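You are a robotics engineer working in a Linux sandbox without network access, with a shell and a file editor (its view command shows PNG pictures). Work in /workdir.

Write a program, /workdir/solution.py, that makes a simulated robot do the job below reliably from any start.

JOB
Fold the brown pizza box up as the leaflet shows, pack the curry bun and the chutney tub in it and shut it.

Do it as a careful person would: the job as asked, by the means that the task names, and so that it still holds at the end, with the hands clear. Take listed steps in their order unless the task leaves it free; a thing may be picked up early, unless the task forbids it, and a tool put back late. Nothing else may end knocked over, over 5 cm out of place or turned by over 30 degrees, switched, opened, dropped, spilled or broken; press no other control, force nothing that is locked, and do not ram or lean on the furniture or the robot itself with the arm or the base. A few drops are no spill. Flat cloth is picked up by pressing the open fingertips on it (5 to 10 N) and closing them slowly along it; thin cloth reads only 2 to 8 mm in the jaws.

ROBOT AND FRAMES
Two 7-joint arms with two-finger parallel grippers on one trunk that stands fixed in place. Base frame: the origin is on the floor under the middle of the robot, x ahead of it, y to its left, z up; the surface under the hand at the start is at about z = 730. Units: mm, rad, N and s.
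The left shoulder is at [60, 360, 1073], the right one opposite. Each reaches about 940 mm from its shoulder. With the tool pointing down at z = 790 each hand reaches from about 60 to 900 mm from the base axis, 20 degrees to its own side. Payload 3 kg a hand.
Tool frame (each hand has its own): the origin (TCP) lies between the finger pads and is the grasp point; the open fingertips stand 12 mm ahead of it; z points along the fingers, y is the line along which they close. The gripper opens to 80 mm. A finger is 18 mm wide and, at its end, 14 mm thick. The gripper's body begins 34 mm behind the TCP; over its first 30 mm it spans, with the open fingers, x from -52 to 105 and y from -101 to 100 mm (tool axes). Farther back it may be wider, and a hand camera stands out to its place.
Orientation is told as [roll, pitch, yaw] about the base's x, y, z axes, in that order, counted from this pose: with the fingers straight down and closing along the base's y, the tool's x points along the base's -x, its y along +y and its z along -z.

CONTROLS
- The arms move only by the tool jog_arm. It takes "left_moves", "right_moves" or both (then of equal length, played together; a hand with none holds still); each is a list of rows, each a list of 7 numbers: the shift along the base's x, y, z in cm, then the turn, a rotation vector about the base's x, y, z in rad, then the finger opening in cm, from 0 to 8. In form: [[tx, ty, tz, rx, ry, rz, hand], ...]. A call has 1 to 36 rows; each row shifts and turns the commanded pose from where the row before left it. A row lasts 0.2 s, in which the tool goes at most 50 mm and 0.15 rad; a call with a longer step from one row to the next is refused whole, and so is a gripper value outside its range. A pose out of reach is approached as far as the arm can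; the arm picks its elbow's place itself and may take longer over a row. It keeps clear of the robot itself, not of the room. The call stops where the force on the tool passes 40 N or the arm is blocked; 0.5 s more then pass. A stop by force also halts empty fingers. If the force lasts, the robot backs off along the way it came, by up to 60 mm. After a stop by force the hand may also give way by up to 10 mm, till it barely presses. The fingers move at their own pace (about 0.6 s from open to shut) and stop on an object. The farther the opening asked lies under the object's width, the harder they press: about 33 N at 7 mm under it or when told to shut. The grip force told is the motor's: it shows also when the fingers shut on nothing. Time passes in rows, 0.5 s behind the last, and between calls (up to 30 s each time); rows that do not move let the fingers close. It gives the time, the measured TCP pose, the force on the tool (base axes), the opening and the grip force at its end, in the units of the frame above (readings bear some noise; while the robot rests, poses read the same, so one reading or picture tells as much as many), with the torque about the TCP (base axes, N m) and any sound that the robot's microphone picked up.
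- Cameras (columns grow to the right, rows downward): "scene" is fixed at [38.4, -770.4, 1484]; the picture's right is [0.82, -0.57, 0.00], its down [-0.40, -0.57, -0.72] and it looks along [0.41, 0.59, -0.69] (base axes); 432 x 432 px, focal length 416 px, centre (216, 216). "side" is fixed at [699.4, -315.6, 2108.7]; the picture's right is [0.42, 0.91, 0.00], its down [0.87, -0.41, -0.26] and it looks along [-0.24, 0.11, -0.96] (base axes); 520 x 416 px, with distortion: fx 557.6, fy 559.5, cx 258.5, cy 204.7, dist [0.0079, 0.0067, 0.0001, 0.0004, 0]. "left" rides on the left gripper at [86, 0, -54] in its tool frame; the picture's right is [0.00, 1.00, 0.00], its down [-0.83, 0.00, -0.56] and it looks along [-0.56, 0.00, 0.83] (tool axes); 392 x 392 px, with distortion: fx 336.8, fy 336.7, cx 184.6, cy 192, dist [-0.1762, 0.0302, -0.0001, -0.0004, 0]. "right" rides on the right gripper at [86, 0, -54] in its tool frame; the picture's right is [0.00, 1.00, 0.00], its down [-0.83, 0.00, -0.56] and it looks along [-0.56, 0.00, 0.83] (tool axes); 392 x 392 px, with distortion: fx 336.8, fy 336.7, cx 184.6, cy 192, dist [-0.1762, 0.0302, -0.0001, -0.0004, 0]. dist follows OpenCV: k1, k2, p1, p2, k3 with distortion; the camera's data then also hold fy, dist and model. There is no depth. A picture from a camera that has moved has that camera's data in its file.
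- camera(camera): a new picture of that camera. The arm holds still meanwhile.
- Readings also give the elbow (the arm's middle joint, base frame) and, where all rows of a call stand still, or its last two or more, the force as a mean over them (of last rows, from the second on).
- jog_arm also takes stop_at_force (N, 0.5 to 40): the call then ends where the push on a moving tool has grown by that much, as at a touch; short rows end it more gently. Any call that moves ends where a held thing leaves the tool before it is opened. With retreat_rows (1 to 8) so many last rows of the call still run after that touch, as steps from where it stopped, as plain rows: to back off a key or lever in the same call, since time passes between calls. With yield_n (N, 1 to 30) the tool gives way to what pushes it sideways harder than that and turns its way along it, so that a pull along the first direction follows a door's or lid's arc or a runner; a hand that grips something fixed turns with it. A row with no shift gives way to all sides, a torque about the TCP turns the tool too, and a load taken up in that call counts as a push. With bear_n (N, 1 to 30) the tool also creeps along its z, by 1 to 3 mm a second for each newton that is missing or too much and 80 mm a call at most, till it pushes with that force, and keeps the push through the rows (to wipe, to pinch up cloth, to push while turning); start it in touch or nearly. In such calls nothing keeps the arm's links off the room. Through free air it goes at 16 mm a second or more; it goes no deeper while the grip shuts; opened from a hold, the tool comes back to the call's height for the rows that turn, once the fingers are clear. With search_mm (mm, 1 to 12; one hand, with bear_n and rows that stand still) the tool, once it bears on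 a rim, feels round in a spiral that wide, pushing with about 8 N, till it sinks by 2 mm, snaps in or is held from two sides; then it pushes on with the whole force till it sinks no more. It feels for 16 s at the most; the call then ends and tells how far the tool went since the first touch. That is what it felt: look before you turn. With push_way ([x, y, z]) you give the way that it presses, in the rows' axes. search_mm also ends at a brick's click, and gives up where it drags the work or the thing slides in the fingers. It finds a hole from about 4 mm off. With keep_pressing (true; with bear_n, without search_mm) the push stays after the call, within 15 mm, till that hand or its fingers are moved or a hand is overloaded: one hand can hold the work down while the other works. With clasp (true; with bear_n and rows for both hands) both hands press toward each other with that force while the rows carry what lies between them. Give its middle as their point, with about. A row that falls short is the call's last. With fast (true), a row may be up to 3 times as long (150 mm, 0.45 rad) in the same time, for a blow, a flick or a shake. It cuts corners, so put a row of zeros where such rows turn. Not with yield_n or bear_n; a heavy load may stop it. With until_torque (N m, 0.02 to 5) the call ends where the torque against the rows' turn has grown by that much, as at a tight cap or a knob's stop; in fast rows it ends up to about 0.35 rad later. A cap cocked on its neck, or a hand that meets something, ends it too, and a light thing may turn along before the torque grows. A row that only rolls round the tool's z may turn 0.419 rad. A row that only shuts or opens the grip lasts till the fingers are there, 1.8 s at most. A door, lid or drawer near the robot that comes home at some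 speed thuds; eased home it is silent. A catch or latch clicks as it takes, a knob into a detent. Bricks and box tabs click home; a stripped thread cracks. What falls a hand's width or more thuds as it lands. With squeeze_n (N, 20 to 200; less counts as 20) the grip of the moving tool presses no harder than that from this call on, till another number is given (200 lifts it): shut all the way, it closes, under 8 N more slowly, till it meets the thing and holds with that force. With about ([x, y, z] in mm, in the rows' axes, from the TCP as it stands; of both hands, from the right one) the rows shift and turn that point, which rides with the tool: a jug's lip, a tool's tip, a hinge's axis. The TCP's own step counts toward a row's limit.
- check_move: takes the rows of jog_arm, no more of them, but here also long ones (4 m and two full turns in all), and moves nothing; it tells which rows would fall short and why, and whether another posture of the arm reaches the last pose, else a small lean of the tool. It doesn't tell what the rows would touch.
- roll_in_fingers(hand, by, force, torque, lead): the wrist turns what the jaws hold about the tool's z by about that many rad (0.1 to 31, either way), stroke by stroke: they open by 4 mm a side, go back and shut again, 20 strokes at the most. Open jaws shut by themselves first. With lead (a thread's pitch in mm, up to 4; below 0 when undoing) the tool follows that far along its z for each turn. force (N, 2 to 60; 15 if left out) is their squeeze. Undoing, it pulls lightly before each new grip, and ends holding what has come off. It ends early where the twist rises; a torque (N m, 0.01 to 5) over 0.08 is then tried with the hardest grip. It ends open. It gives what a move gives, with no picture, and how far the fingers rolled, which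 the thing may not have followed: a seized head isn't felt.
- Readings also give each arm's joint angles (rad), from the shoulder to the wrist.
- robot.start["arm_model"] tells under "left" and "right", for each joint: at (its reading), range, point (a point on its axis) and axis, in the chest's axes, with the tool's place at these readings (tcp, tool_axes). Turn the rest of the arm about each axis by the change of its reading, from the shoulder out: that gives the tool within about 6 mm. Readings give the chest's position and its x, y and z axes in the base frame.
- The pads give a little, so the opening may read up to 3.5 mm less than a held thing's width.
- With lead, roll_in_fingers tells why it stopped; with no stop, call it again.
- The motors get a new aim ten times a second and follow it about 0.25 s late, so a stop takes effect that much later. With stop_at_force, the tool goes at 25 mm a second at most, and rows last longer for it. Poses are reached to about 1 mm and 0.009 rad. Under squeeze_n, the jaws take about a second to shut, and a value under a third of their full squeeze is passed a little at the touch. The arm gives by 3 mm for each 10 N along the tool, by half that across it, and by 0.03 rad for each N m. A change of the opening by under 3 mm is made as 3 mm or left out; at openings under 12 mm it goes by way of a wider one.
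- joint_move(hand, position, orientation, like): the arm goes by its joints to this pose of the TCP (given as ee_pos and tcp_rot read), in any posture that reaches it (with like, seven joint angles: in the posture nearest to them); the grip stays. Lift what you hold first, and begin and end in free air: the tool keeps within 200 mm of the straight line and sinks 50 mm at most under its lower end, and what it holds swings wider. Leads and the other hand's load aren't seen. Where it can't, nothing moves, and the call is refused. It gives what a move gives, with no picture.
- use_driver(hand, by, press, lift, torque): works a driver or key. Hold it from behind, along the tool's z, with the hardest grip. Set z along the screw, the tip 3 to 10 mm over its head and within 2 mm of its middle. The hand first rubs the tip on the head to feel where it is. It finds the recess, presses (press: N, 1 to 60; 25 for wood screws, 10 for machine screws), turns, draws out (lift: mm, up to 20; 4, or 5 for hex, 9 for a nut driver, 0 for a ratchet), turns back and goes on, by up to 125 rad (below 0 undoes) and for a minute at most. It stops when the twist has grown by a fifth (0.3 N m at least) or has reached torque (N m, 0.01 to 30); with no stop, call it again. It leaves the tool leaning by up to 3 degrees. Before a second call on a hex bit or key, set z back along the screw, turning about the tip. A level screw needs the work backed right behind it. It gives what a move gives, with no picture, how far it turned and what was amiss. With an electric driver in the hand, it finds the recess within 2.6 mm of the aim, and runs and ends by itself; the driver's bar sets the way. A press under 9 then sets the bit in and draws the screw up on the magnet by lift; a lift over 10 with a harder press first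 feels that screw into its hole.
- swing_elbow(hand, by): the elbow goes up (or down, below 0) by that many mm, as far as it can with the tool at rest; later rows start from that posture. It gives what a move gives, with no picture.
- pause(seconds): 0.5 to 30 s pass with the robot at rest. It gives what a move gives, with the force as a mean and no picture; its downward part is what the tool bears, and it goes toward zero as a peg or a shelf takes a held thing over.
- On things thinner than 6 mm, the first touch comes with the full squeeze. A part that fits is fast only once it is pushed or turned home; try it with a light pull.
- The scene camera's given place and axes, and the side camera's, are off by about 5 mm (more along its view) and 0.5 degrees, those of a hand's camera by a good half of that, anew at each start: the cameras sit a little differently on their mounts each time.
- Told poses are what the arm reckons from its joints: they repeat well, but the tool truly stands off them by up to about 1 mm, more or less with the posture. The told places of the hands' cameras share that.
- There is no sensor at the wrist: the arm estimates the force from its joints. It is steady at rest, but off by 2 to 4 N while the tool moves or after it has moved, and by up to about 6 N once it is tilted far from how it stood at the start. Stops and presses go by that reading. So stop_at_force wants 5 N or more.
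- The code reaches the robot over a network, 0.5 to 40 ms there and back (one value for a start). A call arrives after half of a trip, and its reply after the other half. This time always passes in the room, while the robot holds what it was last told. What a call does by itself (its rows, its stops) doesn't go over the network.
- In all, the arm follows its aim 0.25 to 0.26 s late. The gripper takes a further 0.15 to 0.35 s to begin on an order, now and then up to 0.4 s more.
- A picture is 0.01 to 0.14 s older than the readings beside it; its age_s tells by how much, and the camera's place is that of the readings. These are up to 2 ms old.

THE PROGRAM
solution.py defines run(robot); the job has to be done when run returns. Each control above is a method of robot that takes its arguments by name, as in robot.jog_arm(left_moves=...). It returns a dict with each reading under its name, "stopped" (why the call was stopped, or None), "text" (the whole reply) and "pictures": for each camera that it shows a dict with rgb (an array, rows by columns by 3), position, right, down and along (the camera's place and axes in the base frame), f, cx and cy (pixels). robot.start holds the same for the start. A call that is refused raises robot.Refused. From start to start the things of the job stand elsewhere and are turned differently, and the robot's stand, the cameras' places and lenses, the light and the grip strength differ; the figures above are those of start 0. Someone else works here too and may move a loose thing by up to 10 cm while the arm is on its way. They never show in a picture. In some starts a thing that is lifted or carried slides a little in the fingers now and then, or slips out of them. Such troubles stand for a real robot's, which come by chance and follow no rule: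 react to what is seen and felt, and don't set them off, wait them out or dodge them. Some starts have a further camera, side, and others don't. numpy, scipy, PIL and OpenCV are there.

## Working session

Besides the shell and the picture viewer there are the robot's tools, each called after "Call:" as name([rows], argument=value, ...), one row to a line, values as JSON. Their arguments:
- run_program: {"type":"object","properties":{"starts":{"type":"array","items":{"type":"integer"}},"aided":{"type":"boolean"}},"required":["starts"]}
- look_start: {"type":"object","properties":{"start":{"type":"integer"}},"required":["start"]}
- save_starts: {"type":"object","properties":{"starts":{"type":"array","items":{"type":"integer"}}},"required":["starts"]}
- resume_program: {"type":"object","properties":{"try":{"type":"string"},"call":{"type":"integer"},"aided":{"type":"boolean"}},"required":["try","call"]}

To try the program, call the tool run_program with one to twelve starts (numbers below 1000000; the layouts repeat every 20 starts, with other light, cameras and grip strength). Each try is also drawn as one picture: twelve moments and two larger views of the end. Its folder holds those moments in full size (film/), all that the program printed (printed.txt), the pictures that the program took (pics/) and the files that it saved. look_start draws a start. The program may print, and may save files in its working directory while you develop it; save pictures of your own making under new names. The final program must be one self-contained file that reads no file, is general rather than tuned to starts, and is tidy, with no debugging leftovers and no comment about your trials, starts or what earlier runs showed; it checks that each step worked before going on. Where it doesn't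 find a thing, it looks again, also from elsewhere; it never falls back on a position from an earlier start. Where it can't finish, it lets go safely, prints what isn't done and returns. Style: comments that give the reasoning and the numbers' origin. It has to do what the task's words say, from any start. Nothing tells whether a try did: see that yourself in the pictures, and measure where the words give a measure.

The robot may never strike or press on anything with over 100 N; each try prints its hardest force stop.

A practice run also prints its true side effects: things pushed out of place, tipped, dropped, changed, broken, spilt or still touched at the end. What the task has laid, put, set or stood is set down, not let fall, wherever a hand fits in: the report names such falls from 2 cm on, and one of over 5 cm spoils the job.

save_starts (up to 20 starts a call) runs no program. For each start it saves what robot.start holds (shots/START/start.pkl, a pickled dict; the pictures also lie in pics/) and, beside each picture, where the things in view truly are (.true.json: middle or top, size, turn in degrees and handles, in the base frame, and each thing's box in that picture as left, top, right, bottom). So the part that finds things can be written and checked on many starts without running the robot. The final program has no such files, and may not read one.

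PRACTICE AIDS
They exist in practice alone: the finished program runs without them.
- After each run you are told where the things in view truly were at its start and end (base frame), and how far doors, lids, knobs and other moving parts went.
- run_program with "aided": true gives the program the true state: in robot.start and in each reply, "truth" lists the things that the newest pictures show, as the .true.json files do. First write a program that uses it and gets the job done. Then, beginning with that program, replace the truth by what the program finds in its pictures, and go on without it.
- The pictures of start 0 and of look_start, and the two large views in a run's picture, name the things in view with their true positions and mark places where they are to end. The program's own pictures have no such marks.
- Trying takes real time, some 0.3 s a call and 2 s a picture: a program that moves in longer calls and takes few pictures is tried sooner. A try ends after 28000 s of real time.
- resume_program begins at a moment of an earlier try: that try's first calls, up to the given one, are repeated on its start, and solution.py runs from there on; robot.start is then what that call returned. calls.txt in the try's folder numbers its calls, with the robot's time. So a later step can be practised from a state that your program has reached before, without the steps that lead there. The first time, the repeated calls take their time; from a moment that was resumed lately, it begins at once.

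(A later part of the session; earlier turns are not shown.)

Call:
run_program(starts=[100,101,102,103,104,105,106,107,108,109,110,111], aided=false)

```text
start 100: the program ran to its end; ended at 734 s after 374 calls; force stops 0; side effects: none; picture: runs/100_start100/film.png
truly, at the start (base frame, mm): brown pizza box middle [393.0, -232.0, 731.0], turned -177.0 degrees; curry bun middle [467.0, 179.0, 757.0], turned 24.0 degrees; brown pizza box inside top [393.0, -233.0, 733.0], turned -177.0 degrees; chutney tub middle [511.0, 78.0, 756.0], turned 24.0 degrees; brown pizza box left side middle [501.0, -226.0, 731.0], turned to 0.0 degrees (shut 90.0, open 0.0); brown pizza box left back ear middle [507.0, -338.0, 731.0], turned to 0.0 degrees (shut 90.0, open 0.0); pizza box leaflet middle [713.0, -348.0, 863.0], turned -89.0 degrees; brown pizza box back wall middle [399.0, -345.0, 731.0], turned to -0.0 degrees (shut 90.0, open 0.0); brown pizza box left front ear middle [494.0, -111.0, 731.0], turned to -0.0 degrees (shut 90.0, open 0.0); serving board middle [483.0, 142.0, 736.0], turned 24.0 degrees; brown pizza box front wall middle [387.0, -118.0, 731.0], turned to -0.0 degrees (shut 90.0, open 0.0); brown pizza box left lid wing middle [503.0, -450.0, 731.0], turned to 0.0 degrees (shut 90.0, open 0.0); brown pizza box wall top middle [385.0, -94.0, 731.0], turned to 0.0 degrees (shut 90.0, open 0.0); brown pizza box right side middle [285.0, -237.0, 731.0], turned to 0.0 degrees (shut 90.0, open 0.0); brown pizza box lid middle [405.0, -452.0, 731.0], turned to 0.0 degrees (shut 90.0, open 0.0); brown pizza box inner wall middle [384.0, -69.0, 731.0], turned to 0.0 degrees (shut 90.0, open 0.0)
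truly, at the end (base frame, mm): brown pizza box middle [384.0, -123.0, 731.0], turned -179.0 degrees; curry bun middle [360.0, -126.0, 748.0], turned 0.0 degrees; brown pizza box inside top [384.0, -125.0, 733.0], turned -179.0 degrees; chutney tub middle [424.0, -129.0, 747.0], turned 24.0 degrees; brown pizza box wall top middle [384.0, -35.0, 775.0], turned to 80.9 degrees (shut 90.0, open 0.0); brown pizza box front wall middle [384.0, -31.0, 753.0], turned to 89.4 degrees (shut 90.0, open 0.0); brown pizza box lid flap middle [384.0, -43.0, 758.0], turned to 87.6 degrees (shut 90.0, open 0.0); brown pizza box inner wall middle [384.0, -38.0, 754.0], turned to 98.0 degrees (shut 90.0, open 0.0); brown pizza box back wall middle [385.0, -216.0, 753.0], turned to 87.7 degrees (shut 90.0, open 0.0); brown pizza box right front ear middle [324.0, -35.0, 753.0], turned to 89.5 degrees (shut 90.0, open 0.0); brown pizza box left front ear middle [443.0, -34.0, 753.0], turned to 89.5 degrees (shut 90.0, open 0.0); brown pizza box left back ear middle [448.0, -210.0, 753.0], turned to 91.2 degrees (shut 90.0, open 0.0); brown pizza box right back ear middle [323.0, -211.0, 753.0], turned to 91.3 degrees (shut 90.0, open 0.0); brown pizza box lid middle [385.0, -130.0, 775.0], turned to 92.0 degrees (shut 90.0, open 0.0); brown pizza box left lid wing middle [467.0, -126.0, 758.0], turned to 89.9 degrees (shut 90.0, open 0.0); brown pizza box right lid wing middle [304.0, -128.0, 758.0], turned to 95.7 degrees (shut 90.0, open 0.0)
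truly, parts that move: brown pizza box left side turns from 90 (shut) to 0 (open) degrees: 0 at the start, 0 to 118.1 on the way, 89 at the end; brown pizza box left back ear turns from 90 (shut) to 0 (open) degrees: 0 at the start, 0 to 161.1 on the way, 91.2 at the end; brown pizza box back wall turns from 90 (shut) to 0 (open) degrees: -0 at the start, -0.3 to 90.8 on the way, 87.7 at the end; brown pizza box left front ear turns from 90 (shut) to 0 (open) degrees: -0 at the start, -0 to 126.1 on the way, 89.5 at the end; brown pizza box front wall turns from 90 (shut) to 0 (open) degrees: -0 at the start, -0.1 to 98.4 on the way, 89.4 at the end; brown pizza box left lid wing turns from 90 (shut) to 0 (open) degrees: 0 at the start, 0 to 161.1 on the way, 89.9 at the end; brown pizza box wall top turns from 90 (shut) to 0 (open) degrees: 0 at the start, 0 to 97.7 on the way, 80.9 at the end; brown pizza box right side turns from 90 (shut) to 0 (open) degrees: 0 at the start, 0 to 117.5 on the way, 89 at the end
The box is folded, packed and shut.

start 101: the program ran to its end; ended at 771 s after 390 calls; force stops 0; side effects: none; picture: runs/100_start101/film.png
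truly, at the start (base frame, mm): brown pizza box middle [466.0, -11.0, 731.0], turned 147.0 degrees; curry bun middle [594.0, 300.0, 757.0], turned -68.0 degrees; brown pizza box inside top [465.0, -12.0, 733.0], turned 147.0 degrees; chutney tub middle [492.0, 258.0, 756.0], turned -68.0 degrees; pizza box leaflet middle [742.0, -170.0, 863.0], turned -90.0 degrees; brown pizza box left side middle [557.0, -69.0, 731.0], turned to 0.0 degrees (shut 90.0, open 0.0); brown pizza box left back ear middle [496.0, -164.0, 731.0], turned to 0.0 degrees (shut 90.0, open 0.0); serving board middle [557.0, 285.0, 736.0], turned -68.0 degrees; brown pizza box left front ear middle [619.0, 28.0, 731.0], turned to -0.0 degrees (shut 90.0, open 0.0); teal t-shirt middle [521.0, 640.0, 752.0], its own corners (two of the hem, then the upper outer ends) [[471.0, 617.0, 733.0], [525.0, 646.0, 732.0], [554.0, 578.0, 731.0], [478.0, 755.0, 731.0]], the middle of its top edge [567.0, 675.0, 732.0], 22% lying open; brown pizza box back wall middle [405.0, -106.0, 731.0], turned to -0.0 degrees (shut 90.0, open 0.0); brown pizza box left lid wing middle [427.0, -253.0, 731.0], turned to 0.0 degrees (shut 90.0, open 0.0); brown pizza box front wall middle [528.0, 84.0, 731.0], turned to -0.0 degrees (shut 90.0, open 0.0); brown pizza box wall top middle [541.0, 105.0, 731.0], turned to -0.0 degrees (shut 90.0, open 0.0); brown pizza box lid middle [346.0, -197.0, 731.0], turned to -0.0 degrees (shut 90.0, open 0.0); brown pizza box inner wall middle [554.0, 126.0, 731.0], turned to 0.0 degrees (shut 90.0, open 0.0)
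truly, at the end (base frame, mm): brown pizza box middle [434.0, -41.0, 731.0], turned -177.0 degrees; curry bun middle [410.0, -43.0, 748.0], turned -177.0 degrees; brown pizza box inside top [434.0, -43.0, 733.0], turned -177.0 degrees; chutney tub middle [475.0, -45.0, 747.0], turned -65.0 degrees; brown pizza box wall top middle [429.0, 48.0, 775.0], turned to 79.8 degrees (shut 90.0, open 0.0); brown pizza box front wall middle [429.0, 51.0, 753.0], turned to 89.4 degrees (shut 90.0, open 0.0); brown pizza box inner wall middle [429.0, 44.0, 755.0], turned to 99.1 degrees (shut 90.0, open 0.0); brown pizza box lid flap middle [429.0, 39.0, 756.0], turned to 87.1 degrees (shut 90.0, open 0.0); brown pizza box back wall middle [439.0, -133.0, 753.0], turned to 87.7 degrees (shut 90.0, open 0.0); brown pizza box left front ear middle [489.0, 51.0, 753.0], turned to 89.5 degrees (shut 90.0, open 0.0); brown pizza box right front ear middle [369.0, 44.0, 753.0], turned to 89.5 degrees (shut 90.0, open 0.0); brown pizza box right back ear middle [376.0, -132.0, 753.0], turned to 91.4 degrees (shut 90.0, open 0.0); brown pizza box left back ear middle [501.0, -125.0, 753.0], turned to 91.4 degrees (shut 90.0, open 0.0); brown pizza box lid middle [434.0, -48.0, 774.0], turned to 92.6 degrees (shut 90.0, open 0.0); brown pizza box right lid wing middle [354.0, -49.0, 758.0], turned to 98.6 degrees (shut 90.0, open 0.0); brown pizza box left lid wing middle [516.0, -40.0, 757.0], turned to 90.0 degrees (shut 90.0, open 0.0)
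truly, parts that move: brown pizza box left side turns from 90 (shut) to 0 (open) degrees: 0 at the start, 0 to 117.1 on the way, 89.1 at the end; brown pizza box left back ear turns from 90 (shut) to 0 (open) degrees: 0 at the start, 0 to 161.5 on the way, 91.4 at the end; brown pizza box left front ear turns from 90 (shut) to 0 (open) degrees: -0 at the start, -0 to 127.7 on the way, 89.5 at the end; brown pizza box back wall turns from 90 (shut) to 0 (open) degrees: -0 at the start, -0.4 to 90.8 on the way, 87.7 at the end; brown pizza box left lid wing turns from 90 (shut) to 0 (open) degrees: 0 at the start, 0 to 160.1 on the way, 90 at the end; brown pizza box front wall turns from 90 (shut) to 0 (open) degrees: -0 at the start, -0.1 to 97.7 on the way, 89.4 at the end; brown pizza box wall top turns from 90 (shut) to 0 (open) degrees: -0 at the start, -0 to 97.7 on the way, 79.8 at the end; brown pizza box lid turns from 90 (shut) to 0 (open) degrees: -0 at the start, -0.9 to 92.6 on the way, 92.6 at the end
The box is folded, packed and shut.

start 102: the program ran to its end; ended at 821 s after 438 calls; force stops 1, the hardest at 40 N; side effects: none; picture: runs/100_start102/film.png
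truly, at the start (base frame, mm): brown pizza box middle [469.0, -206.0, 731.0], turned -170.0 degrees; curry bun middle [437.0, 183.0, 757.0], turned 121.0 degrees; brown pizza box inside top [469.0, -208.0, 733.0], turned -170.0 degrees; chutney tub middle [532.0, 239.0, 756.0], turned 121.0 degrees; pizza box leaflet middle [776.0, -152.0, 863.0], turned -94.0 degrees; brown pizza box left back ear middle [594.0, -299.0, 731.0], turned to 0.0 degrees (shut 90.0, open 0.0); brown pizza box left side middle [576.0, -188.0, 731.0], turned to 0.0 degrees (shut 90.0, open 0.0); serving board middle [472.0, 203.0, 736.0], turned 121.0 degrees; brown pizza box back wall middle [488.0, -318.0, 731.0], turned to -0.0 degrees (shut 90.0, open 0.0); brown pizza box left lid wing middle [604.0, -410.0, 731.0], turned to 0.0 degrees (shut 90.0, open 0.0); brown pizza box left front ear middle [556.0, -74.0, 731.0], turned to -0.0 degrees (shut 90.0, open 0.0); brown pizza box lid middle [506.0, -424.0, 731.0], turned to 0.0 degrees (shut 90.0, open 0.0); brown pizza box inner wall middle [442.0, -46.0, 731.0], turned to 0.0 degrees (shut 90.0, open 0.0); brown pizza box front wall middle [450.0, -94.0, 731.0], turned to -0.0 degrees (shut 90.0, open 0.0); brown pizza box wall top middle [446.0, -70.0, 731.0], turned to -0.0 degrees (shut 90.0, open 0.0); brown pizza box right back ear middle [382.0, -335.0, 731.0], turned to 0.0 degrees (shut 90.0, open 0.0)
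truly, at the end (base frame, mm): brown pizza box middle [440.0, -70.0, 731.0], turned -179.0 degrees; curry bun middle [416.0, -76.0, 748.0], turned 0.0 degrees; brown pizza box inside top [440.0, -72.0, 733.0], turned -179.0 degrees; chutney tub middle [481.0, -76.0, 747.0], turned 122.0 degrees; brown pizza box wall top middle [439.0, 19.0, 775.0], turned to 79.9 degrees (shut 90.0, open 0.0); brown pizza box front wall middle [439.0, 22.0, 753.0], turned to 89.4 degrees (shut 90.0, open 0.0); brown pizza box inner wall middle [439.0, 15.0, 755.0], turned to 99.0 degrees (shut 90.0, open 0.0); brown pizza box lid flap middle [439.0, 11.0, 756.0], turned to 88.1 degrees (shut 90.0, open 0.0); brown pizza box back wall middle [441.0, -162.0, 753.0], turned to 88.6 degrees (shut 90.0, open 0.0); brown pizza box left front ear middle [499.0, 19.0, 753.0], turned to 89.5 degrees (shut 90.0, open 0.0); brown pizza box right front ear middle [379.0, 18.0, 753.0], turned to 89.5 degrees (shut 90.0, open 0.0); brown pizza box right back ear middle [379.0, -157.0, 753.0], turned to 93.3 degrees (shut 90.0, open 0.0); brown pizza box left back ear middle [504.0, -156.0, 753.0], turned to 93.0 degrees (shut 90.0, open 0.0); brown pizza box lid middle [440.0, -76.0, 774.0], turned to 91.8 degrees (shut 90.0, open 0.0); serving board middle [472.0, 203.0, 736.0], turned 121.0 degrees; brown pizza box right lid wing middle [360.0, -74.0, 757.0], turned to 96.7 degrees (shut 90.0, open 0.0)
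truly, parts that move: brown pizza box left back ear turns from 90 (shut) to 0 (open) degrees: 0 at the start, 0 to 164.9 on the way, 93 at the end; brown pizza box left side turns from 90 (shut) to 0 (open) degrees: 0 at the start, 0 to 115.9 on the way, 89.1 at the end; brown pizza box back wall turns from 90 (shut) to 0 (open) degrees: -0 at the start, -0.5 to 90.8 on the way, 88.6 at the end; brown pizza box left lid wing turns from 90 (shut) to 0 (open) degrees: 0 at the start, 0 to 156.8 on the way, 90.2 at the end; brown pizza box left front ear turns from 90 (shut) to 0 (open) degrees: -0 at the start, -0 to 126.2 on the way, 89.5 at the end; brown pizza box lid turns from 90 (shut) to 0 (open) degrees: 0 at the start, -0.7 to 91.8 on the way, 91.8 at the end; brown pizza box inner wall turns from 90 (shut) to 0 (open) degrees: 0 at the start, -1.6 to 108.8 on the way, 99 at the end; brown pizza box front wall turns from 90 (shut) to 0 (open) degrees: -0 at the start, -0.1 to 97.4 on the way, 89.4 at the end
Could not fold the near side up: stopped in row 5 (right hand): the force on the tool passed its limit at 40 N (the readings are from after the stop); the commanded pose is now the measured one
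The box is folded, packed and shut.

start 103: the program ran to its end; ended at 1086 s after 594 calls; force stops 2, the hardest at 40 N; side effects: none; picture: runs/100_start103/film.png
truly, at the start (base frame, mm): brown pizza box middle [376.0, -83.0, 731.0], turned 171.0 degrees; curry bun middle [407.0, 176.0, 757.0], turned 140.0 degrees; brown pizza box inside top [376.0, -85.0, 733.0], turned 171.0 degrees; chutney tub middle [478.0, 259.0, 757.0], turned 140.0 degrees; serving board middle [433.0, 206.0, 736.0], turned 140.0 degrees; pizza box leaflet middle [675.0, -199.0, 863.0], turned -96.0 degrees; brown pizza box left side middle [483.0, -100.0, 731.0], turned to -0.0 degrees (shut 90.0, open 0.0); brown pizza box inner wall middle [401.0, 78.0, 731.0], turned to 0.0 degrees (shut 90.0, open 0.0); brown pizza box left back ear middle [465.0, -211.0, 731.0], turned to 0.0 degrees (shut 90.0, open 0.0); brown pizza box wall top middle [398.0, 53.0, 731.0], turned to -0.0 degrees (shut 90.0, open 0.0); brown pizza box left front ear middle [501.0, 14.0, 732.0], turned to -0.0 degrees (shut 90.0, open 0.0); brown pizza box front wall middle [394.0, 29.0, 732.0], turned to -0.0 degrees (shut 90.0, open 0.0); brown pizza box back wall middle [358.0, -195.0, 731.0], turned to 0.0 degrees (shut 90.0, open 0.0); brown pizza box left lid wing middle [438.0, -320.0, 731.0], turned to 0.0 degrees (shut 90.0, open 0.0); brown pizza box right front ear middle [287.0, 48.0, 732.0], turned to -0.0 degrees (shut 90.0, open 0.0); brown pizza box lid middle [341.0, -302.0, 731.0], turned to 0.0 degrees (shut 90.0, open 0.0)
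truly, at the end (base frame, mm): brown pizza box middle [412.0, -67.0, 731.0], turned -172.0 degrees; curry bun middle [386.0, -72.0, 748.0], turned -173.0 degrees; brown pizza box inside top [412.0, -68.0, 733.0], turned -172.0 degrees; chutney tub middle [447.0, -68.0, 747.0], turned 151.0 degrees; brown pizza box wall top middle [400.0, 21.0, 775.0], turned to 79.7 degrees (shut 90.0, open 0.0); brown pizza box lid flap middle [401.0, 13.0, 767.0], turned to 88.6 degrees (shut 90.0, open 0.0); brown pizza box front wall middle [399.0, 24.0, 753.0], turned to 89.4 degrees (shut 90.0, open 0.0); brown pizza box inner wall middle [400.0, 17.0, 755.0], turned to 99.2 degrees (shut 90.0, open 0.0); brown pizza box back wall middle [424.0, -159.0, 753.0], turned to 86.9 degrees (shut 90.0, open 0.0); brown pizza box left front ear middle [459.0, 29.0, 753.0], turned to 89.5 degrees (shut 90.0, open 0.0); brown pizza box right front ear middle [341.0, 13.0, 753.0], turned to 89.5 degrees (shut 90.0, open 0.0); brown pizza box left back ear middle [486.0, -146.0, 753.0], turned to 90.1 degrees (shut 90.0, open 0.0); brown pizza box lid middle [413.0, -74.0, 779.0], turned to 89.9 degrees (shut 90.0, open 0.0); brown pizza box right back ear middle [362.0, -163.0, 753.0], turned to 89.7 degrees (shut 90.0, open 0.0); serving board middle [438.0, 205.0, 736.0], turned 142.0 degrees; brown pizza box left lid wing middle [493.0, -59.0, 763.0], turned to 90.2 degrees (shut 90.0, open 0.0)
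truly, parts that move: brown pizza box left side turns from 90 (shut) to 0 (open) degrees: -0 at the start, -0 to 114.9 on the way, 89 at the end; brown pizza box inner wall turns from 90 (shut) to 0 (open) degrees: 0 at the start, -1.1 to 109.1 on the way, 99.2 at the end; brown pizza box left back ear turns from 90 (shut) to 0 (open) degrees: 0 at the start, 0 to 162.4 on the way, 90.1 at the end; brown pizza box wall top turns from 90 (shut) to 0 (open) degrees: -0 at the start, -0 to 97.5 on the way, 79.7 at the end; brown pizza box left front ear turns from 90 (shut) to 0 (open) degrees: -0 at the start, -0 to 122.8 on the way, 89.5 at the end; brown pizza box front wall turns from 90 (shut) to 0 (open) degrees: -0 at the start, -0.1 to 97.7 on the way, 89.4 at the end; brown pizza box back wall turns from 90 (shut) to 0 (open) degrees: 0 at the start, -0.5 to 90.8 on the way, 86.9 at the end; brown pizza box left lid wing turns from 90 (shut) to 0 (open) degrees: 0 at the start, 0 to 158.9 on the way, 90.2 at the end
Could not fold the near side up: stopped in row 2 (right hand): the force on the tool passed its limit at 40 N (the readings are from after the stop); the commanded pose is now the measured one
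Could not fold the far side up: stopped in row 5 (right hand): the force on the tool passed its limit at 40 N (the readings are from after the stop); the commanded pose is now the measured one
Could not fold the far side up: the box is not seen where it was
Could not fold the flap: it springs back too far
Could not fold the flap: it springs back too far
The box is folded, packed and shut.

start 104: the program ran to its end; ended at 729 s after 367 calls; force stops 0; side effects: none; picture: runs/100_start104/film.png
truly, at the start (base frame, mm): brown pizza box middle [441.0, -192.0, 731.0], turned 177.0 degrees; curry bun middle [603.0, 105.0, 757.0], turned 141.0 degrees; brown pizza box inside top [441.0, -194.0, 733.0], turned 177.0 degrees; chutney tub middle [672.0, 190.0, 756.0], turned 141.0 degrees; brown pizza box left back ear middle [543.0, -310.0, 731.0], turned to 0.0 degrees (shut 90.0, open 0.0); brown pizza box back wall middle [435.0, -305.0, 731.0], turned to -0.0 degrees (shut 90.0, open 0.0); brown pizza box left lid wing middle [528.0, -421.0, 731.0], turned to 0.0 degrees (shut 90.0, open 0.0); brown pizza box lid middle [429.0, -413.0, 731.0], turned to 0.0 degrees (shut 90.0, open 0.0); brown pizza box left side middle [549.0, -198.0, 731.0], turned to 0.0 degrees (shut 90.0, open 0.0); brown pizza box right back ear middle [327.0, -299.0, 731.0], turned to 0.0 degrees (shut 90.0, open 0.0); brown pizza box right lid wing middle [331.0, -411.0, 731.0], turned to 0.0 degrees (shut 90.0, open 0.0); brown pizza box right side middle [333.0, -187.0, 731.0], turned to -0.0 degrees (shut 90.0, open 0.0); brown pizza box lid flap middle [424.0, -517.0, 731.0], turned to 0.0 degrees (shut 90.0, open 0.0); pizza box leaflet middle [787.0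, -308.0, 863.0], turned -98.0 degrees; brown pizza box front wall middle [446.0, -79.0, 731.0], turned to -0.0 degrees (shut 90.0, open 0.0); brown pizza box left front ear middle [554.0, -83.0, 731.0], turned to -0.0 degrees (shut 90.0, open 0.0)
truly, at the end (base frame, mm): brown pizza box middle [434.0, -94.0, 731.0], turned -180.0 degrees; curry bun middle [410.0, -97.0, 748.0], turned 180.0 degrees; brown pizza box inside top [434.0, -95.0, 733.0], turned -180.0 degrees; chutney tub middle [474.0, -100.0, 747.0], turned 142.0 degrees; brown pizza box wall top middle [434.0, -5.0, 775.0], turned to 79.9 degrees (shut 90.0, open 0.0); brown pizza box front wall middle [434.0, -2.0, 753.0], turned to 89.4 degrees (shut 90.0, open 0.0); brown pizza box lid flap middle [434.0, -13.0, 758.0], turned to 88.2 degrees (shut 90.0, open 0.0); brown pizza box inner wall middle [434.0, -9.0, 755.0], turned to 99.0 degrees (shut 90.0, open 0.0); brown pizza box back wall middle [435.0, -186.0, 753.0], turned to 88.3 degrees (shut 90.0, open 0.0); brown pizza box right front ear middle [374.0, -6.0, 753.0], turned to 89.5 degrees (shut 90.0, open 0.0); brown pizza box left front ear middle [493.0, -5.0, 753.0], turned to 89.5 degrees (shut 90.0, open 0.0); brown pizza box left back ear middle [497.0, -180.0, 753.0], turned to 95.0 degrees (shut 90.0, open 0.0); brown pizza box right back ear middle [372.0, -180.0, 753.0], turned to 95.2 degrees (shut 90.0, open 0.0); brown pizza box lid middle [434.0, -100.0, 775.0], turned to 91.5 degrees (shut 90.0, open 0.0); brown pizza box right lid wing middle [354.0, -97.0, 758.0], turned to 96.9 degrees (shut 90.0, open 0.0); brown pizza box left lid wing middle [516.0, -97.0, 758.0], turned to 89.9 degrees (shut 90.0, open 0.0)
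truly, parts that move: brown pizza box left back ear turns from 90 (shut) to 0 (open) degrees: 0 at the start, 0 to 162.4 on the way, 95 at the end; brown pizza box back wall turns from 90 (shut) to 0 (open) degrees: -0 at the start, -0.3 to 90.8 on the way, 88.3 at the end; brown pizza box left lid wing turns from 90 (shut) to 0 (open) degrees: 0 at the start, 0 to 160.3 on the way, 89.9 at the end; brown pizza box lid turns from 90 (shut) to 0 (open) degrees: 0 at the start, -0.9 to 91.5 on the way, 91.5 at the end; brown pizza box left side turns from 90 (shut) to 0 (open) degrees: 0 at the start, 0 to 117.9 on the way, 89 at the end; brown pizza box right back ear turns from 90 (shut) to 0 (open) degrees: 0 at the start, 0 to 161.2 on the way, 95.2 at the end; brown pizza box right lid wing turns from 90 (shut) to 0 (open) degrees: 0 at the start, 0 to 161.7 on the way, 96.9 at the end; brown pizza box right side turns from 90 (shut) to 0 (open) degrees: -0 at the start, -0 to 119.4 on the way, 89 at the end
The box is folded, packed and shut.

start 105: the program ran to its end; ended at 817 s after 426 calls; force stops 0; side effects: none; picture: runs/100_start105/film.png
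truly, at the start (base frame, mm): brown pizza box middle [444.0, -151.0, 732.0], turned 162.0 degrees; curry bun middle [394.0, 92.0, 757.0], turned 144.0 degrees; brown pizza box inside top [444.0, -153.0, 733.0], turned 162.0 degrees; chutney tub middle [459.0, 181.0, 757.0], turned 144.0 degrees; serving board middle [418.0, 125.0, 736.0], turned 144.0 degrees; brown pizza box left back ear middle [512.0, -292.0, 732.0], turned to 0.0 degrees (shut 90.0, open 0.0); pizza box leaflet middle [707.0, -298.0, 863.0], turned -89.0 degrees; brown pizza box left lid wing middle [469.0, -395.0, 732.0], turned to 0.0 degrees (shut 90.0, open 0.0); brown pizza box back wall middle [409.0, -259.0, 732.0], turned to 0.0 degrees (shut 90.0, open 0.0); brown pizza box lid middle [376.0, -362.0, 732.0], turned to 0.0 degrees (shut 90.0, open 0.0); brown pizza box left side middle [547.0, -185.0, 732.0], turned to -0.0 degrees (shut 90.0, open 0.0); brown pizza box inner wall middle [494.0, 4.0, 731.0], turned to -0.0 degrees (shut 90.0, open 0.0); brown pizza box lid flap middle [344.0, -460.0, 732.0], turned to 0.0 degrees (shut 90.0, open 0.0); brown pizza box wall top middle [487.0, -20.0, 732.0], turned to -0.0 degrees (shut 90.0, open 0.0); brown pizza box right back ear middle [307.0, -225.0, 731.0], turned to 0.0 degrees (shut 90.0, open 0.0); brown pizza box right lid wing middle [281.0, -334.0, 731.0], turned to 0.0 degrees (shut 90.0, open 0.0)
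truly, at the end (base frame, mm): brown pizza box middle [380.0, -133.0, 731.0], turned 180.0 degrees; curry bun middle [356.0, -134.0, 748.0], turned 179.0 degrees; brown pizza box inside top [380.0, -134.0, 733.0], turned 180.0 degrees; chutney tub middle [416.0, -140.0, 747.0], turned 146.0 degrees; brown pizza box wall top middle [381.0, -44.0, 775.0], turned to 80.8 degrees (shut 90.0, open 0.0); brown pizza box front wall middle [381.0, -41.0, 753.0], turned to 89.4 degrees (shut 90.0, open 0.0); brown pizza box inner wall middle [381.0, -48.0, 754.0], turned to 98.2 degrees (shut 90.0, open 0.0); brown pizza box lid flap middle [381.0, -52.0, 754.0], turned to 87.0 degrees (shut 90.0, open 0.0); brown pizza box back wall middle [380.0, -225.0, 753.0], turned to 88.2 degrees (shut 90.0, open 0.0); brown pizza box right front ear middle [321.0, -44.0, 753.0], turned to 89.5 degrees (shut 90.0, open 0.0); brown pizza box left front ear middle [440.0, -44.0, 753.0], turned to 89.5 degrees (shut 90.0, open 0.0); brown pizza box left back ear middle [443.0, -220.0, 753.0], turned to 93.4 degrees (shut 90.0, open 0.0); brown pizza box right back ear middle [318.0, -219.0, 753.0], turned to 93.4 degrees (shut 90.0, open 0.0); brown pizza box lid middle [380.0, -139.0, 773.0], turned to 92.8 degrees (shut 90.0, open 0.0); serving board middle [422.0, 124.0, 736.0], turned 146.0 degrees; brown pizza box left lid wing middle [462.0, -137.0, 756.0], turned to 90.0 degrees (shut 90.0, open 0.0)
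truly, parts that move: brown pizza box left back ear turns from 90 (shut) to 0 (open) degrees: 0 at the start, 0 to 161.4 on the way, 93.4 at the end; brown pizza box left lid wing turns from 90 (shut) to 0 (open) degrees: 0 at the start, 0 to 160.3 on the way, 90 at the end; brown pizza box back wall turns from 90 (shut) to 0 (open) degrees: 0 at the start, -0.3 to 90.8 on the way, 88.2 at the end; brown pizza box lid turns from 90 (shut) to 0 (open) degrees: 0 at the start, -1.1 to 92.8 on the way, 92.8 at the end; brown pizza box left side turns from 90 (shut) to 0 (open) degrees: -0 at the start, -0 to 117 on the way, 89.3 at the end; brown pizza box inner wall turns from 90 (shut) to 0 (open) degrees: -0 at the start, -1.3 to 108.8 on the way, 98.2 at the end; brown pizza box lid flap turns from 90 (shut) to 0 (open) degrees: 0 at the start, 0 to 136.2 on the way, 87 at the end; brown pizza box wall top turns from 90 (shut) to 0 (open) degrees: -0 at the start, -0 to 97 on the way, 80.8 at the end
The box is folded, packed and shut.

start 106: the program ran to its end; ended at 789 s after 403 calls; force stops 0; side effects: none; picture: runs/100_start106/film.png
truly, at the start (base frame, mm): brown pizza box middle [565.0, -227.0, 731.0], turned 141.0 degrees; curry bun middle [608.0, 188.0, 757.0], turned 1.0 degrees; brown pizza box inside top [564.0, -229.0, 733.0], turned 141.0 degrees; chutney tub middle [610.0, 78.0, 756.0], turned 1.0 degrees; brown pizza box back wall middle [495.0, -316.0, 731.0], turned to -0.0 degrees (shut 90.0, open 0.0); brown pizza box right back ear middle [411.0, -248.0, 731.0], turned to 0.0 degrees (shut 90.0, open 0.0); serving board middle [609.0, 148.0, 736.0], turned 1.0 degrees; brown pizza box left back ear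 middle [580.0, -383.0, 731.0], turned to 0.0 degrees (shut 90.0, open 0.0); brown pizza box right side middle [481.0, -160.0, 731.0], turned to 0.0 degrees (shut 90.0, open 0.0); brown pizza box lid middle [428.0, -400.0, 731.0], turned to -0.0 degrees (shut 90.0, open 0.0); brown pizza box left side middle [650.0, -295.0, 731.0], turned to 0.0 degrees (shut 90.0, open 0.0); brown pizza box right lid wing middle [349.0, -341.0, 731.0], turned to 0.0 degrees (shut 90.0, open 0.0); brown pizza box left lid wing middle [503.0, -464.0, 731.0], turned to 0.0 degrees (shut 90.0, open 0.0); brown pizza box front wall middle [636.0, -139.0, 731.0], turned to -0.0 degrees (shut 90.0, open 0.0); brown pizza box wall top middle [652.0, -119.0, 731.0], turned to -0.0 degrees (shut 90.0, open 0.0); brown pizza box right front ear middle [553.0, -70.0, 731.0], turned to 0.0 degrees (shut 90.0, open 0.0)
truly, at the end (base frame, mm): brown pizza box middle [489.0, -54.0, 731.0], turned 180.0 degrees; curry bun middle [468.0, -56.0, 748.0], turned -1.0 degrees; brown pizza box inside top [489.0, -55.0, 733.0], turned 180.0 degrees; chutney tub middle [532.0, -59.0, 747.0], turned 1.0 degrees; brown pizza box wall top middle [490.0, 35.0, 775.0], turned to 79.4 degrees (shut 90.0, open 0.0); brown pizza box front wall middle [490.0, 38.0, 753.0], turned to 89.4 degrees (shut 90.0, open 0.0); brown pizza box lid flap middle [490.0, 28.0, 759.0], turned to 90.9 degrees (shut 90.0, open 0.0); brown pizza box inner wall middle [490.0, 31.0, 755.0], turned to 99.4 degrees (shut 90.0, open 0.0); brown pizza box back wall middle [489.0, -145.0, 753.0], turned to 90.2 degrees (shut 90.0, open 0.0); brown pizza box left front ear middle [550.0, 35.0, 753.0], turned to 89.5 degrees (shut 90.0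, open 0.0); brown pizza box right front ear middle [430.0, 35.0, 753.0], turned to 89.5 degrees (shut 90.0, open 0.0); brown pizza box left back ear middle [552.0, -140.0, 753.0], turned to 93.7 degrees (shut 90.0, open 0.0); brown pizza box right back ear middle [427.0, -140.0, 753.0], turned to 93.8 degrees (shut 90.0, open 0.0); brown pizza box lid middle [489.0, -58.0, 775.0], turned to 89.3 degrees (shut 90.0, open 0.0); serving board middle [608.0, 150.0, 736.0], turned 0.0 degrees; brown pizza box left lid wing middle [571.0, -56.0, 759.0], turned to 90.4 degrees (shut 90.0, open 0.0)
truly, parts that move: brown pizza box back wall turns from 90 (shut) to 0 (open) degrees: -0 at the start, -0.3 to 90.8 on the way, 90.2 at the end; brown pizza box right back ear turns from 90 (shut) to 0 (open) degrees: 0 at the start, 0 to 160.8 on the way, 93.8 at the end; brown pizza box left back ear turns from 90 (shut) to 0 (open) degrees: 0 at the start, 0 to 163.3 on the way, 93.7 at the end; brown pizza box right side turns from 90 (shut) to 0 (open) degrees: 0 at the start, 0 to 118.8 on the way, 88.9 at the end; brown pizza box lid turns from 90 (shut) to 0 (open) degrees: -0 at the start, -1 to 89.3 on the way, 89.3 at the end; brown pizza box left side turns from 90 (shut) to 0 (open) degrees: 0 at the start, 0 to 115.9 on the way, 88.9 at the end; brown pizza box right lid wing turns from 90 (shut) to 0 (open) degrees: 0 at the start, 0 to 163.3 on the way, 97.9 at the end; brown pizza box left lid wing turns from 90 (shut) to 0 (open) degrees: 0 at the start, 0 to 157.7 on the way, 90.4 at the end
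The box is folded, packed and shut.

start 107: the program ran to its end; ended at 731 s after 373 calls; force stops 0; side effects: none; picture: runs/100_start107/film.png
truly, at the start (base frame, mm): brown pizza box middle [524.0, -155.0, 731.0], turned 179.0 degrees; curry bun middle [511.0, 248.0, 757.0], turned 77.0 degrees; brown pizza box inside top [524.0, -157.0, 733.0], turned 179.0 degrees; chutney tub middle [618.0, 224.0, 756.0], turned 77.0 degrees; serving board middle [550.0, 239.0, 736.0], turned 77.0 degrees; pizza box leaflet middle [757.0, -209.0, 863.0], turned -92.0 degrees; brown pizza box left back ear middle [630.0, -269.0, 731.0], turned to 0.0 degrees (shut 90.0, open 0.0); brown pizza box back wall middle [522.0, -268.0, 731.0], turned to -0.0 degrees (shut 90.0, open 0.0); brown pizza box left lid wing middle [619.0, -381.0, 731.0], turned to 0.0 degrees (shut 90.0, open 0.0); brown pizza box lid middle [521.0, -376.0, 731.0], turned to 0.0 degrees (shut 90.0, open 0.0); brown pizza box inner wall middle [526.0, 8.0, 731.0], turned to 0.0 degrees (shut 90.0, open 0.0); brown pizza box left side middle [632.0, -157.0, 731.0], turned to 0.0 degrees (shut 90.0, open 0.0); brown pizza box wall top middle [526.0, -17.0, 731.0], turned to 0.0 degrees (shut 90.0, open 0.0); brown pizza box right back ear middle [414.0, -266.0, 731.0], turned to 0.0 degrees (shut 90.0, open 0.0); brown pizza box right lid wing middle [422.0, -378.0, 731.0], turned to 0.0 degrees (shut 90.0, open 0.0); brown pizza box lid flap middle [519.0, -480.0, 731.0], turned to 0.0 degrees (shut 90.0, open 0.0)
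truly, at the end (base frame, mm): brown pizza box middle [438.0, -75.0, 731.0], turned -177.0 degrees; curry bun middle [413.0, -82.0, 748.0], turned 3.0 degrees; brown pizza box inside top [438.0, -77.0, 733.0], turned -177.0 degrees; chutney tub middle [480.0, -78.0, 747.0], turned 82.0 degrees; brown pizza box wall top middle [434.0, 13.0, 775.0], turned to 79.6 degrees (shut 90.0, open 0.0); brown pizza box front wall middle [434.0, 16.0, 753.0], turned to 89.4 degrees (shut 90.0, open 0.0); brown pizza box inner wall middle [434.0, 9.0, 755.0], turned to 99.3 degrees (shut 90.0, open 0.0); brown pizza box lid flap middle [434.0, 5.0, 757.0], turned to 87.3 degrees (shut 90.0, open 0.0); brown pizza box back wall middle [443.0, -168.0, 753.0], turned to 87.7 degrees (shut 90.0, open 0.0); brown pizza box right front ear middle [374.0, 10.0, 753.0], turned to 89.5 degrees (shut 90.0, open 0.0); brown pizza box left front ear middle [493.0, 16.0, 753.0], turned to 89.5 degrees (shut 90.0, open 0.0); brown pizza box right back ear middle [380.0, -166.0, 753.0], turned to 90.1 degrees (shut 90.0, open 0.0); brown pizza box left back ear middle [505.0, -160.0, 753.0], turned to 90.1 degrees (shut 90.0, open 0.0); brown pizza box lid middle [438.0, -82.0, 774.0], turned to 92.4 degrees (shut 90.0, open 0.0); brown pizza box right lid wing middle [358.0, -83.0, 758.0], turned to 95.2 degrees (shut 90.0, open 0.0); brown pizza box left lid wing middle [520.0, -75.0, 758.0], turned to 90.2 degrees (shut 90.0, open 0.0)
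truly, parts that move: brown pizza box left back ear turns from 90 (shut) to 0 (open) degrees: 0 at the start, 0 to 162.6 on the way, 90.1 at the end; brown pizza box back wall turns from 90 (shut) to 0 (open) degrees: -0 at the start, -0.3 to 90.8 on the way, 87.7 at the end; brown pizza box left lid wing turns from 90 (shut) to 0 (open) degrees: 0 at the start, 0 to 160.4 on the way, 90.2 at the end; brown pizza box lid turns from 90 (shut) to 0 (open) degrees: 0 at the start, -1.1 to 92.4 on the way, 92.4 at the end; brown pizza box inner wall turns from 90 (shut) to 0 (open) degrees: 0 at the start, -0.8 to 108.9 on the way, 99.3 at the end; brown pizza box left side turns from 90 (shut) to 0 (open) degrees: 0 at the start, 0 to 117 on the way, 89 at the end; brown pizza box wall top turns from 90 (shut) to 0 (open) degrees: 0 at the start, 0 to 97.3 on the way, 79.6 at the end; brown pizza box right back ear turns from 90 (shut) to 0 (open) degrees: 0 at the start, 0 to 165.1 on the way, 90.1 at the end
The box is folded, packed and shut.

start 108: the program ran to its end; ended at 753 s after 393 calls; force stops 0; side effects: none; picture: runs/100_start108/film.png
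truly, at the start (base frame, mm): brown pizza box middle [419.0, -156.0, 731.0], turned 172.0 degrees; curry bun middle [442.0, 110.0, 757.0], turned 104.0 degrees; brown pizza box inside top [419.0, -158.0, 733.0], turned 172.0 degrees; chutney tub middle [549.0, 136.0, 756.0], turned 104.0 degrees; pizza box leaflet middle [738.0, -152.0, 863.0], turned -84.0 degrees; brown pizza box left back ear middle [510.0, -283.0, 731.0], turned to 0.0 degrees (shut 90.0, open 0.0); serving board middle [481.0, 120.0, 736.0], turned 104.0 degrees; brown pizza box left lid wing middle [485.0, -392.0, 731.0], turned to 0.0 degrees (shut 90.0, open 0.0); brown pizza box left side middle [526.0, -172.0, 731.0], turned to -0.0 degrees (shut 90.0, open 0.0); brown pizza box back wall middle [403.0, -269.0, 731.0], turned to 0.0 degrees (shut 90.0, open 0.0); brown pizza box lid middle [388.0, -375.0, 731.0], turned to 0.0 degrees (shut 90.0, open 0.0); brown pizza box left front ear middle [542.0, -57.0, 732.0], turned to -0.0 degrees (shut 90.0, open 0.0); brown pizza box inner wall middle [442.0, 5.0, 731.0], turned to 0.0 degrees (shut 90.0, open 0.0); brown pizza box wall top middle [439.0, -20.0, 731.0], turned to 0.0 degrees (shut 90.0, open 0.0); brown pizza box front wall middle [435.0, -44.0, 731.0], turned to -0.0 degrees (shut 90.0, open 0.0); brown pizza box lid flap middle [374.0, -478.0, 731.0], turned to 0.0 degrees (shut 90.0, open 0.0)
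truly, at the end (base frame, mm): brown pizza box middle [419.0, -101.0, 731.0], turned -179.0 degrees; curry bun middle [396.0, -107.0, 748.0], turned 1.0 degrees; brown pizza box inside top [419.0, -103.0, 733.0], turned -179.0 degrees; chutney tub middle [460.0, -108.0, 747.0], turned 104.0 degrees; brown pizza box wall top middle [417.0, -12.0, 775.0], turned to 80.3 degrees (shut 90.0, open 0.0); brown pizza box front wall middle [417.0, -9.0, 753.0], turned to 89.4 degrees (shut 90.0, open 0.0); brown pizza box inner wall middle [417.0, -16.0, 754.0], turned to 98.6 degrees (shut 90.0, open 0.0); brown pizza box lid flap middle [418.0, -20.0, 757.0], turned to 88.4 degrees (shut 90.0, open 0.0); brown pizza box back wall middle [420.0, -193.0, 753.0], turned to 88.7 degrees (shut 90.0, open 0.0); brown pizza box right front ear middle [358.0, -14.0, 753.0], turned to 89.5 degrees (shut 90.0, open 0.0); brown pizza box left front ear middle [477.0, -12.0, 753.0], turned to 89.5 degrees (shut 90.0, open 0.0); brown pizza box left back ear middle [483.0, -185.0, 753.0], turned to 96.4 degrees (shut 90.0, open 0.0); brown pizza box right back ear middle [358.0, -187.0, 753.0], turned to 96.4 degrees (shut 90.0, open 0.0); brown pizza box lid middle [419.0, -107.0, 774.0], turned to 91.5 degrees (shut 90.0, open 0.0); serving board middle [481.0, 120.0, 736.0], turned 103.0 degrees; brown pizza box right lid wing middle [339.0, -105.0, 758.0], turned to 96.3 degrees (shut 90.0, open 0.0)
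truly, parts that move: brown pizza box left back ear turns from 90 (shut) to 0 (open) degrees: 0 at the start, 0 to 164.4 on the way, 96.4 at the end; brown pizza box left lid wing turns from 90 (shut) to 0 (open) degrees: 0 at the start, 0 to 158.8 on the way, 90.6 at the end; brown pizza box left side turns from 90 (shut) to 0 (open) degrees: -0 at the start, -0 to 117.5 on the way, 89.1 at the end; brown pizza box back wall turns from 90 (shut) to 0 (open) degrees: 0 at the start, -1.1 to 90.9 on the way, 88.7 at the end; brown pizza box lid turns from 90 (shut) to 0 (open) degrees: 0 at the start, -0.9 to 91.5 on the way, 91.5 at the end; brown pizza box left front ear turns from 90 (shut) to 0 (open) degrees: -0 at the start, -0 to 129.5 on the way, 89.5 at the end; brown pizza box inner wall turns from 90 (shut) to 0 (open) degrees: 0 at the start, -1.7 to 108.5 on the way, 98.6 at the end; brown pizza box wall top turns from 90 (shut) to 0 (open) degrees: 0 at the start, 0 to 97.8 on the way, 80.3 at the end
The box is folded, packed and shut.

start 109: the program ran to its end; ended at 840 s after 470 calls; force stops 0; side effects: chutney tub is still touched; picture: runs/100_start109/film.png
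truly, at the start (base frame, mm): brown pizza box middle [463.0, -157.0, 731.0], turned 177.0 degrees; curry bun middle [523.0, 164.0, 757.0], turned -74.0 degrees; brown pizza box inside top [463.0, -158.0, 733.0], turned 177.0 degrees; chutney tub middle [418.0, 134.0, 756.0], turned -74.0 degrees; serving board middle [485.0, 153.0, 736.0], turned -74.0 degrees; pizza box leaflet middle [732.0, -244.0, 863.0], turned -98.0 degrees; brown pizza box inner wall middle [472.0, 6.0, 731.0], turned to 0.0 degrees (shut 90.0, open 0.0); brown pizza box wall top middle [470.0, -19.0, 731.0], turned to 0.0 degrees (shut 90.0, open 0.0); brown pizza box left back ear middle [565.0, -275.0, 731.0], turned to 0.0 degrees (shut 90.0, open 0.0); brown pizza box left side middle [571.0, -162.0, 731.0], turned to 0.0 degrees (shut 90.0, open 0.0); brown pizza box front wall middle [469.0, -44.0, 731.0], turned to -0.0 degrees (shut 90.0, open 0.0); brown pizza box back wall middle [457.0, -270.0, 731.0], turned to -0.0 degrees (shut 90.0, open 0.0); brown pizza box left front ear middle [577.0, -47.0, 731.0], turned to -0.0 degrees (shut 90.0, open 0.0); brown pizza box left lid wing middle [550.0, -386.0, 731.0], turned to 0.0 degrees (shut 90.0, open 0.0); brown pizza box right front ear middle [361.0, -36.0, 731.0], turned to -0.0 degrees (shut 90.0, open 0.0); brown pizza box lid middle [452.0, -378.0, 731.0], turned to 0.0 degrees (shut 90.0, open 0.0)
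truly, at the end (base frame, mm): brown pizza box middle [441.0, -74.0, 731.0], turned -180.0 degrees; curry bun middle [416.0, -77.0, 748.0], turned -179.0 degrees; brown pizza box inside top [441.0, -75.0, 733.0], turned -180.0 degrees; chutney tub middle [581.0, 45.0, 995.0], turned -167.0 degrees; brown pizza box lid flap middle [443.0, -320.0, 891.0], turned to 69.1 degrees (shut 90.0, open 0.0); brown pizza box lid middle [442.0, -262.0, 818.0], turned to -0.1 degrees (shut 90.0, open 0.0); brown pizza box right lid wing middle [362.0, -254.0, 832.0], turned to 96.9 degrees (shut 90.0, open 0.0); brown pizza box left lid wing middle [524.0, -253.0, 832.0], turned to 90.4 degrees (shut 90.0, open 0.0); brown pizza box back wall middle [442.0, -182.0, 746.0], turned to 41.9 degrees (shut 90.0, open 0.0); brown pizza box left front ear middle [501.0, 15.0, 754.0], turned to 89.5 degrees (shut 90.0, open 0.0); brown pizza box wall top middle [441.0, 15.0, 775.0], turned to 79.5 degrees (shut 90.0, open 0.0); brown pizza box right back ear middle [379.0, -159.0, 753.0], turned to 97.3 degrees (shut 90.0, open 0.0); brown pizza box left back ear middle [505.0, -159.0, 754.0], turned to 96.1 degrees (shut 90.0, open 0.0); brown pizza box left side middle [529.0, -73.0, 753.0], turned to 88.5 degrees (shut 90.0, open 0.0); brown pizza box inner wall middle [441.0, 11.0, 755.0], turned to 99.4 degrees (shut 90.0, open 0.0); brown pizza box front wall middle [441.0, 18.0, 753.0], turned to 89.4 degrees (shut 90.0, open 0.0)
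truly, parts that move: brown pizza box inner wall turns from 90 (shut) to 0 (open) degrees: 0 at the start, -0.3 to 109 on the way, 99.4 at the end; brown pizza box wall top turns from 90 (shut) to 0 (open) degrees: 0 at the start, 0 to 97.7 on the way, 79.5 at the end; brown pizza box left back ear turns from 90 (shut) to 0 (open) degrees: 0 at the start, 0 to 162.2 on the way, 96.1 at the end; brown pizza box left side turns from 90 (shut) to 0 (open) degrees: 0 at the start, 0 to 117.5 on the way, 88.5 at the end; brown pizza box front wall turns from 90 (shut) to 0 (open) degrees: -0 at the start, -0.1 to 98.2 on the way, 89.4 at the end; brown pizza box back wall turns from 90 (shut) to 0 (open) degrees: -0 at the start, -0.2 to 90.8 on the way, 41.9 at the end; brown pizza box left front ear turns from 90 (shut) to 0 (open) degrees: -0 at the start, -0 to 125 on the way, 89.5 at the end; brown pizza box left lid wing turns from 90 (shut) to 0 (open) degrees: 0 at the start, 0 to 161.1 on the way, 90.4 at the end
Could not pack the chutney tub: it does not lie inside the tray
Could not pack the chutney tub: it is nowhere to be seen
Could not pack the chutney tub: it is nowhere to be seen
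Could not pack the chutney tub: it is nowhere to be seen
Not done: pack the chutney tub; shut the box

start 110: the program ran to its end; ended at 792 s after 406 calls; force stops 0; side effects: none; picture: runs/100_start110/film.png
truly, at the start (base frame, mm): brown pizza box middle [353.0, -227.0, 731.0], turned -177.0 degrees; curry bun middle [443.0, 68.0, 757.0], turned -122.0 degrees; brown pizza box inside top [353.0, -229.0, 733.0], turned -177.0 degrees; chutney tub middle [349.0, 126.0, 756.0], turned -122.0 degrees; serving board middle [409.0, 89.0, 736.0], turned -122.0 degrees; brown pizza box left back ear middle [467.0, -334.0, 731.0], turned to 0.0 degrees (shut 90.0, open 0.0); brown pizza box left lid wing middle [464.0, -446.0, 731.0], turned to 0.0 degrees (shut 90.0, open 0.0); pizza box leaflet middle [674.0, -271.0, 863.0], turned -92.0 degrees; brown pizza box back wall middle [359.0, -340.0, 731.0], turned to -0.0 degrees (shut 90.0, open 0.0); brown pizza box lid middle [365.0, -448.0, 731.0], turned to 0.0 degrees (shut 90.0, open 0.0); brown pizza box left front ear middle [454.0, -106.0, 731.0], turned to -0.0 degrees (shut 90.0, open 0.0); brown pizza box left side middle [461.0, -221.0, 731.0], turned to 0.0 degrees (shut 90.0, open 0.0); brown pizza box inner wall middle [344.0, -65.0, 731.0], turned to 0.0 degrees (shut 90.0, open 0.0); brown pizza box lid flap middle [371.0, -551.0, 731.0], turned to 0.0 degrees (shut 90.0, open 0.0); brown pizza box wall top middle [345.0, -89.0, 731.0], turned to 0.0 degrees (shut 90.0, open 0.0); brown pizza box right back ear middle [251.0, -346.0, 731.0], turned to 0.0 degrees (shut 90.0, open 0.0)
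truly, at the end (base frame, mm): brown pizza box middle [380.0, -129.0, 731.0], turned 180.0 degrees; curry bun middle [356.0, -132.0, 748.0], turned -180.0 degrees; brown pizza box inside top [380.0, -131.0, 733.0], turned 180.0 degrees; chutney tub middle [418.0, -135.0, 747.0], turned -122.0 degrees; brown pizza box wall top middle [380.0, -41.0, 775.0], turned to 79.6 degrees (shut 90.0, open 0.0); brown pizza box front wall middle [380.0, -37.0, 753.0], turned to 89.4 degrees (shut 90.0, open 0.0); brown pizza box inner wall middle [380.0, -44.0, 755.0], turned to 99.3 degrees (shut 90.0, open 0.0); brown pizza box lid flap middle [380.0, -49.0, 757.0], turned to 87.4 degrees (shut 90.0, open 0.0); brown pizza box back wall middle [379.0, -221.0, 753.0], turned to 87.8 degrees (shut 90.0, open 0.0); brown pizza box right front ear middle [320.0, -40.0, 753.0], turned to 89.5 degrees (shut 90.0, open 0.0); brown pizza box left front ear middle [440.0, -41.0, 753.0], turned to 89.5 degrees (shut 90.0, open 0.0); serving board middle [409.0, 89.0, 736.0], turned -122.0 degrees; brown pizza box left back ear middle [442.0, -217.0, 753.0], turned to 90.7 degrees (shut 90.0, open 0.0); brown pizza box right back ear middle [317.0, -217.0, 753.0], turned to 90.0 degrees (shut 90.0, open 0.0); brown pizza box lid middle [380.0, -136.0, 774.0], turned to 92.3 degrees (shut 90.0, open 0.0); brown pizza box left lid wing middle [462.0, -133.0, 758.0], turned to 90.2 degrees (shut 90.0, open 0.0)
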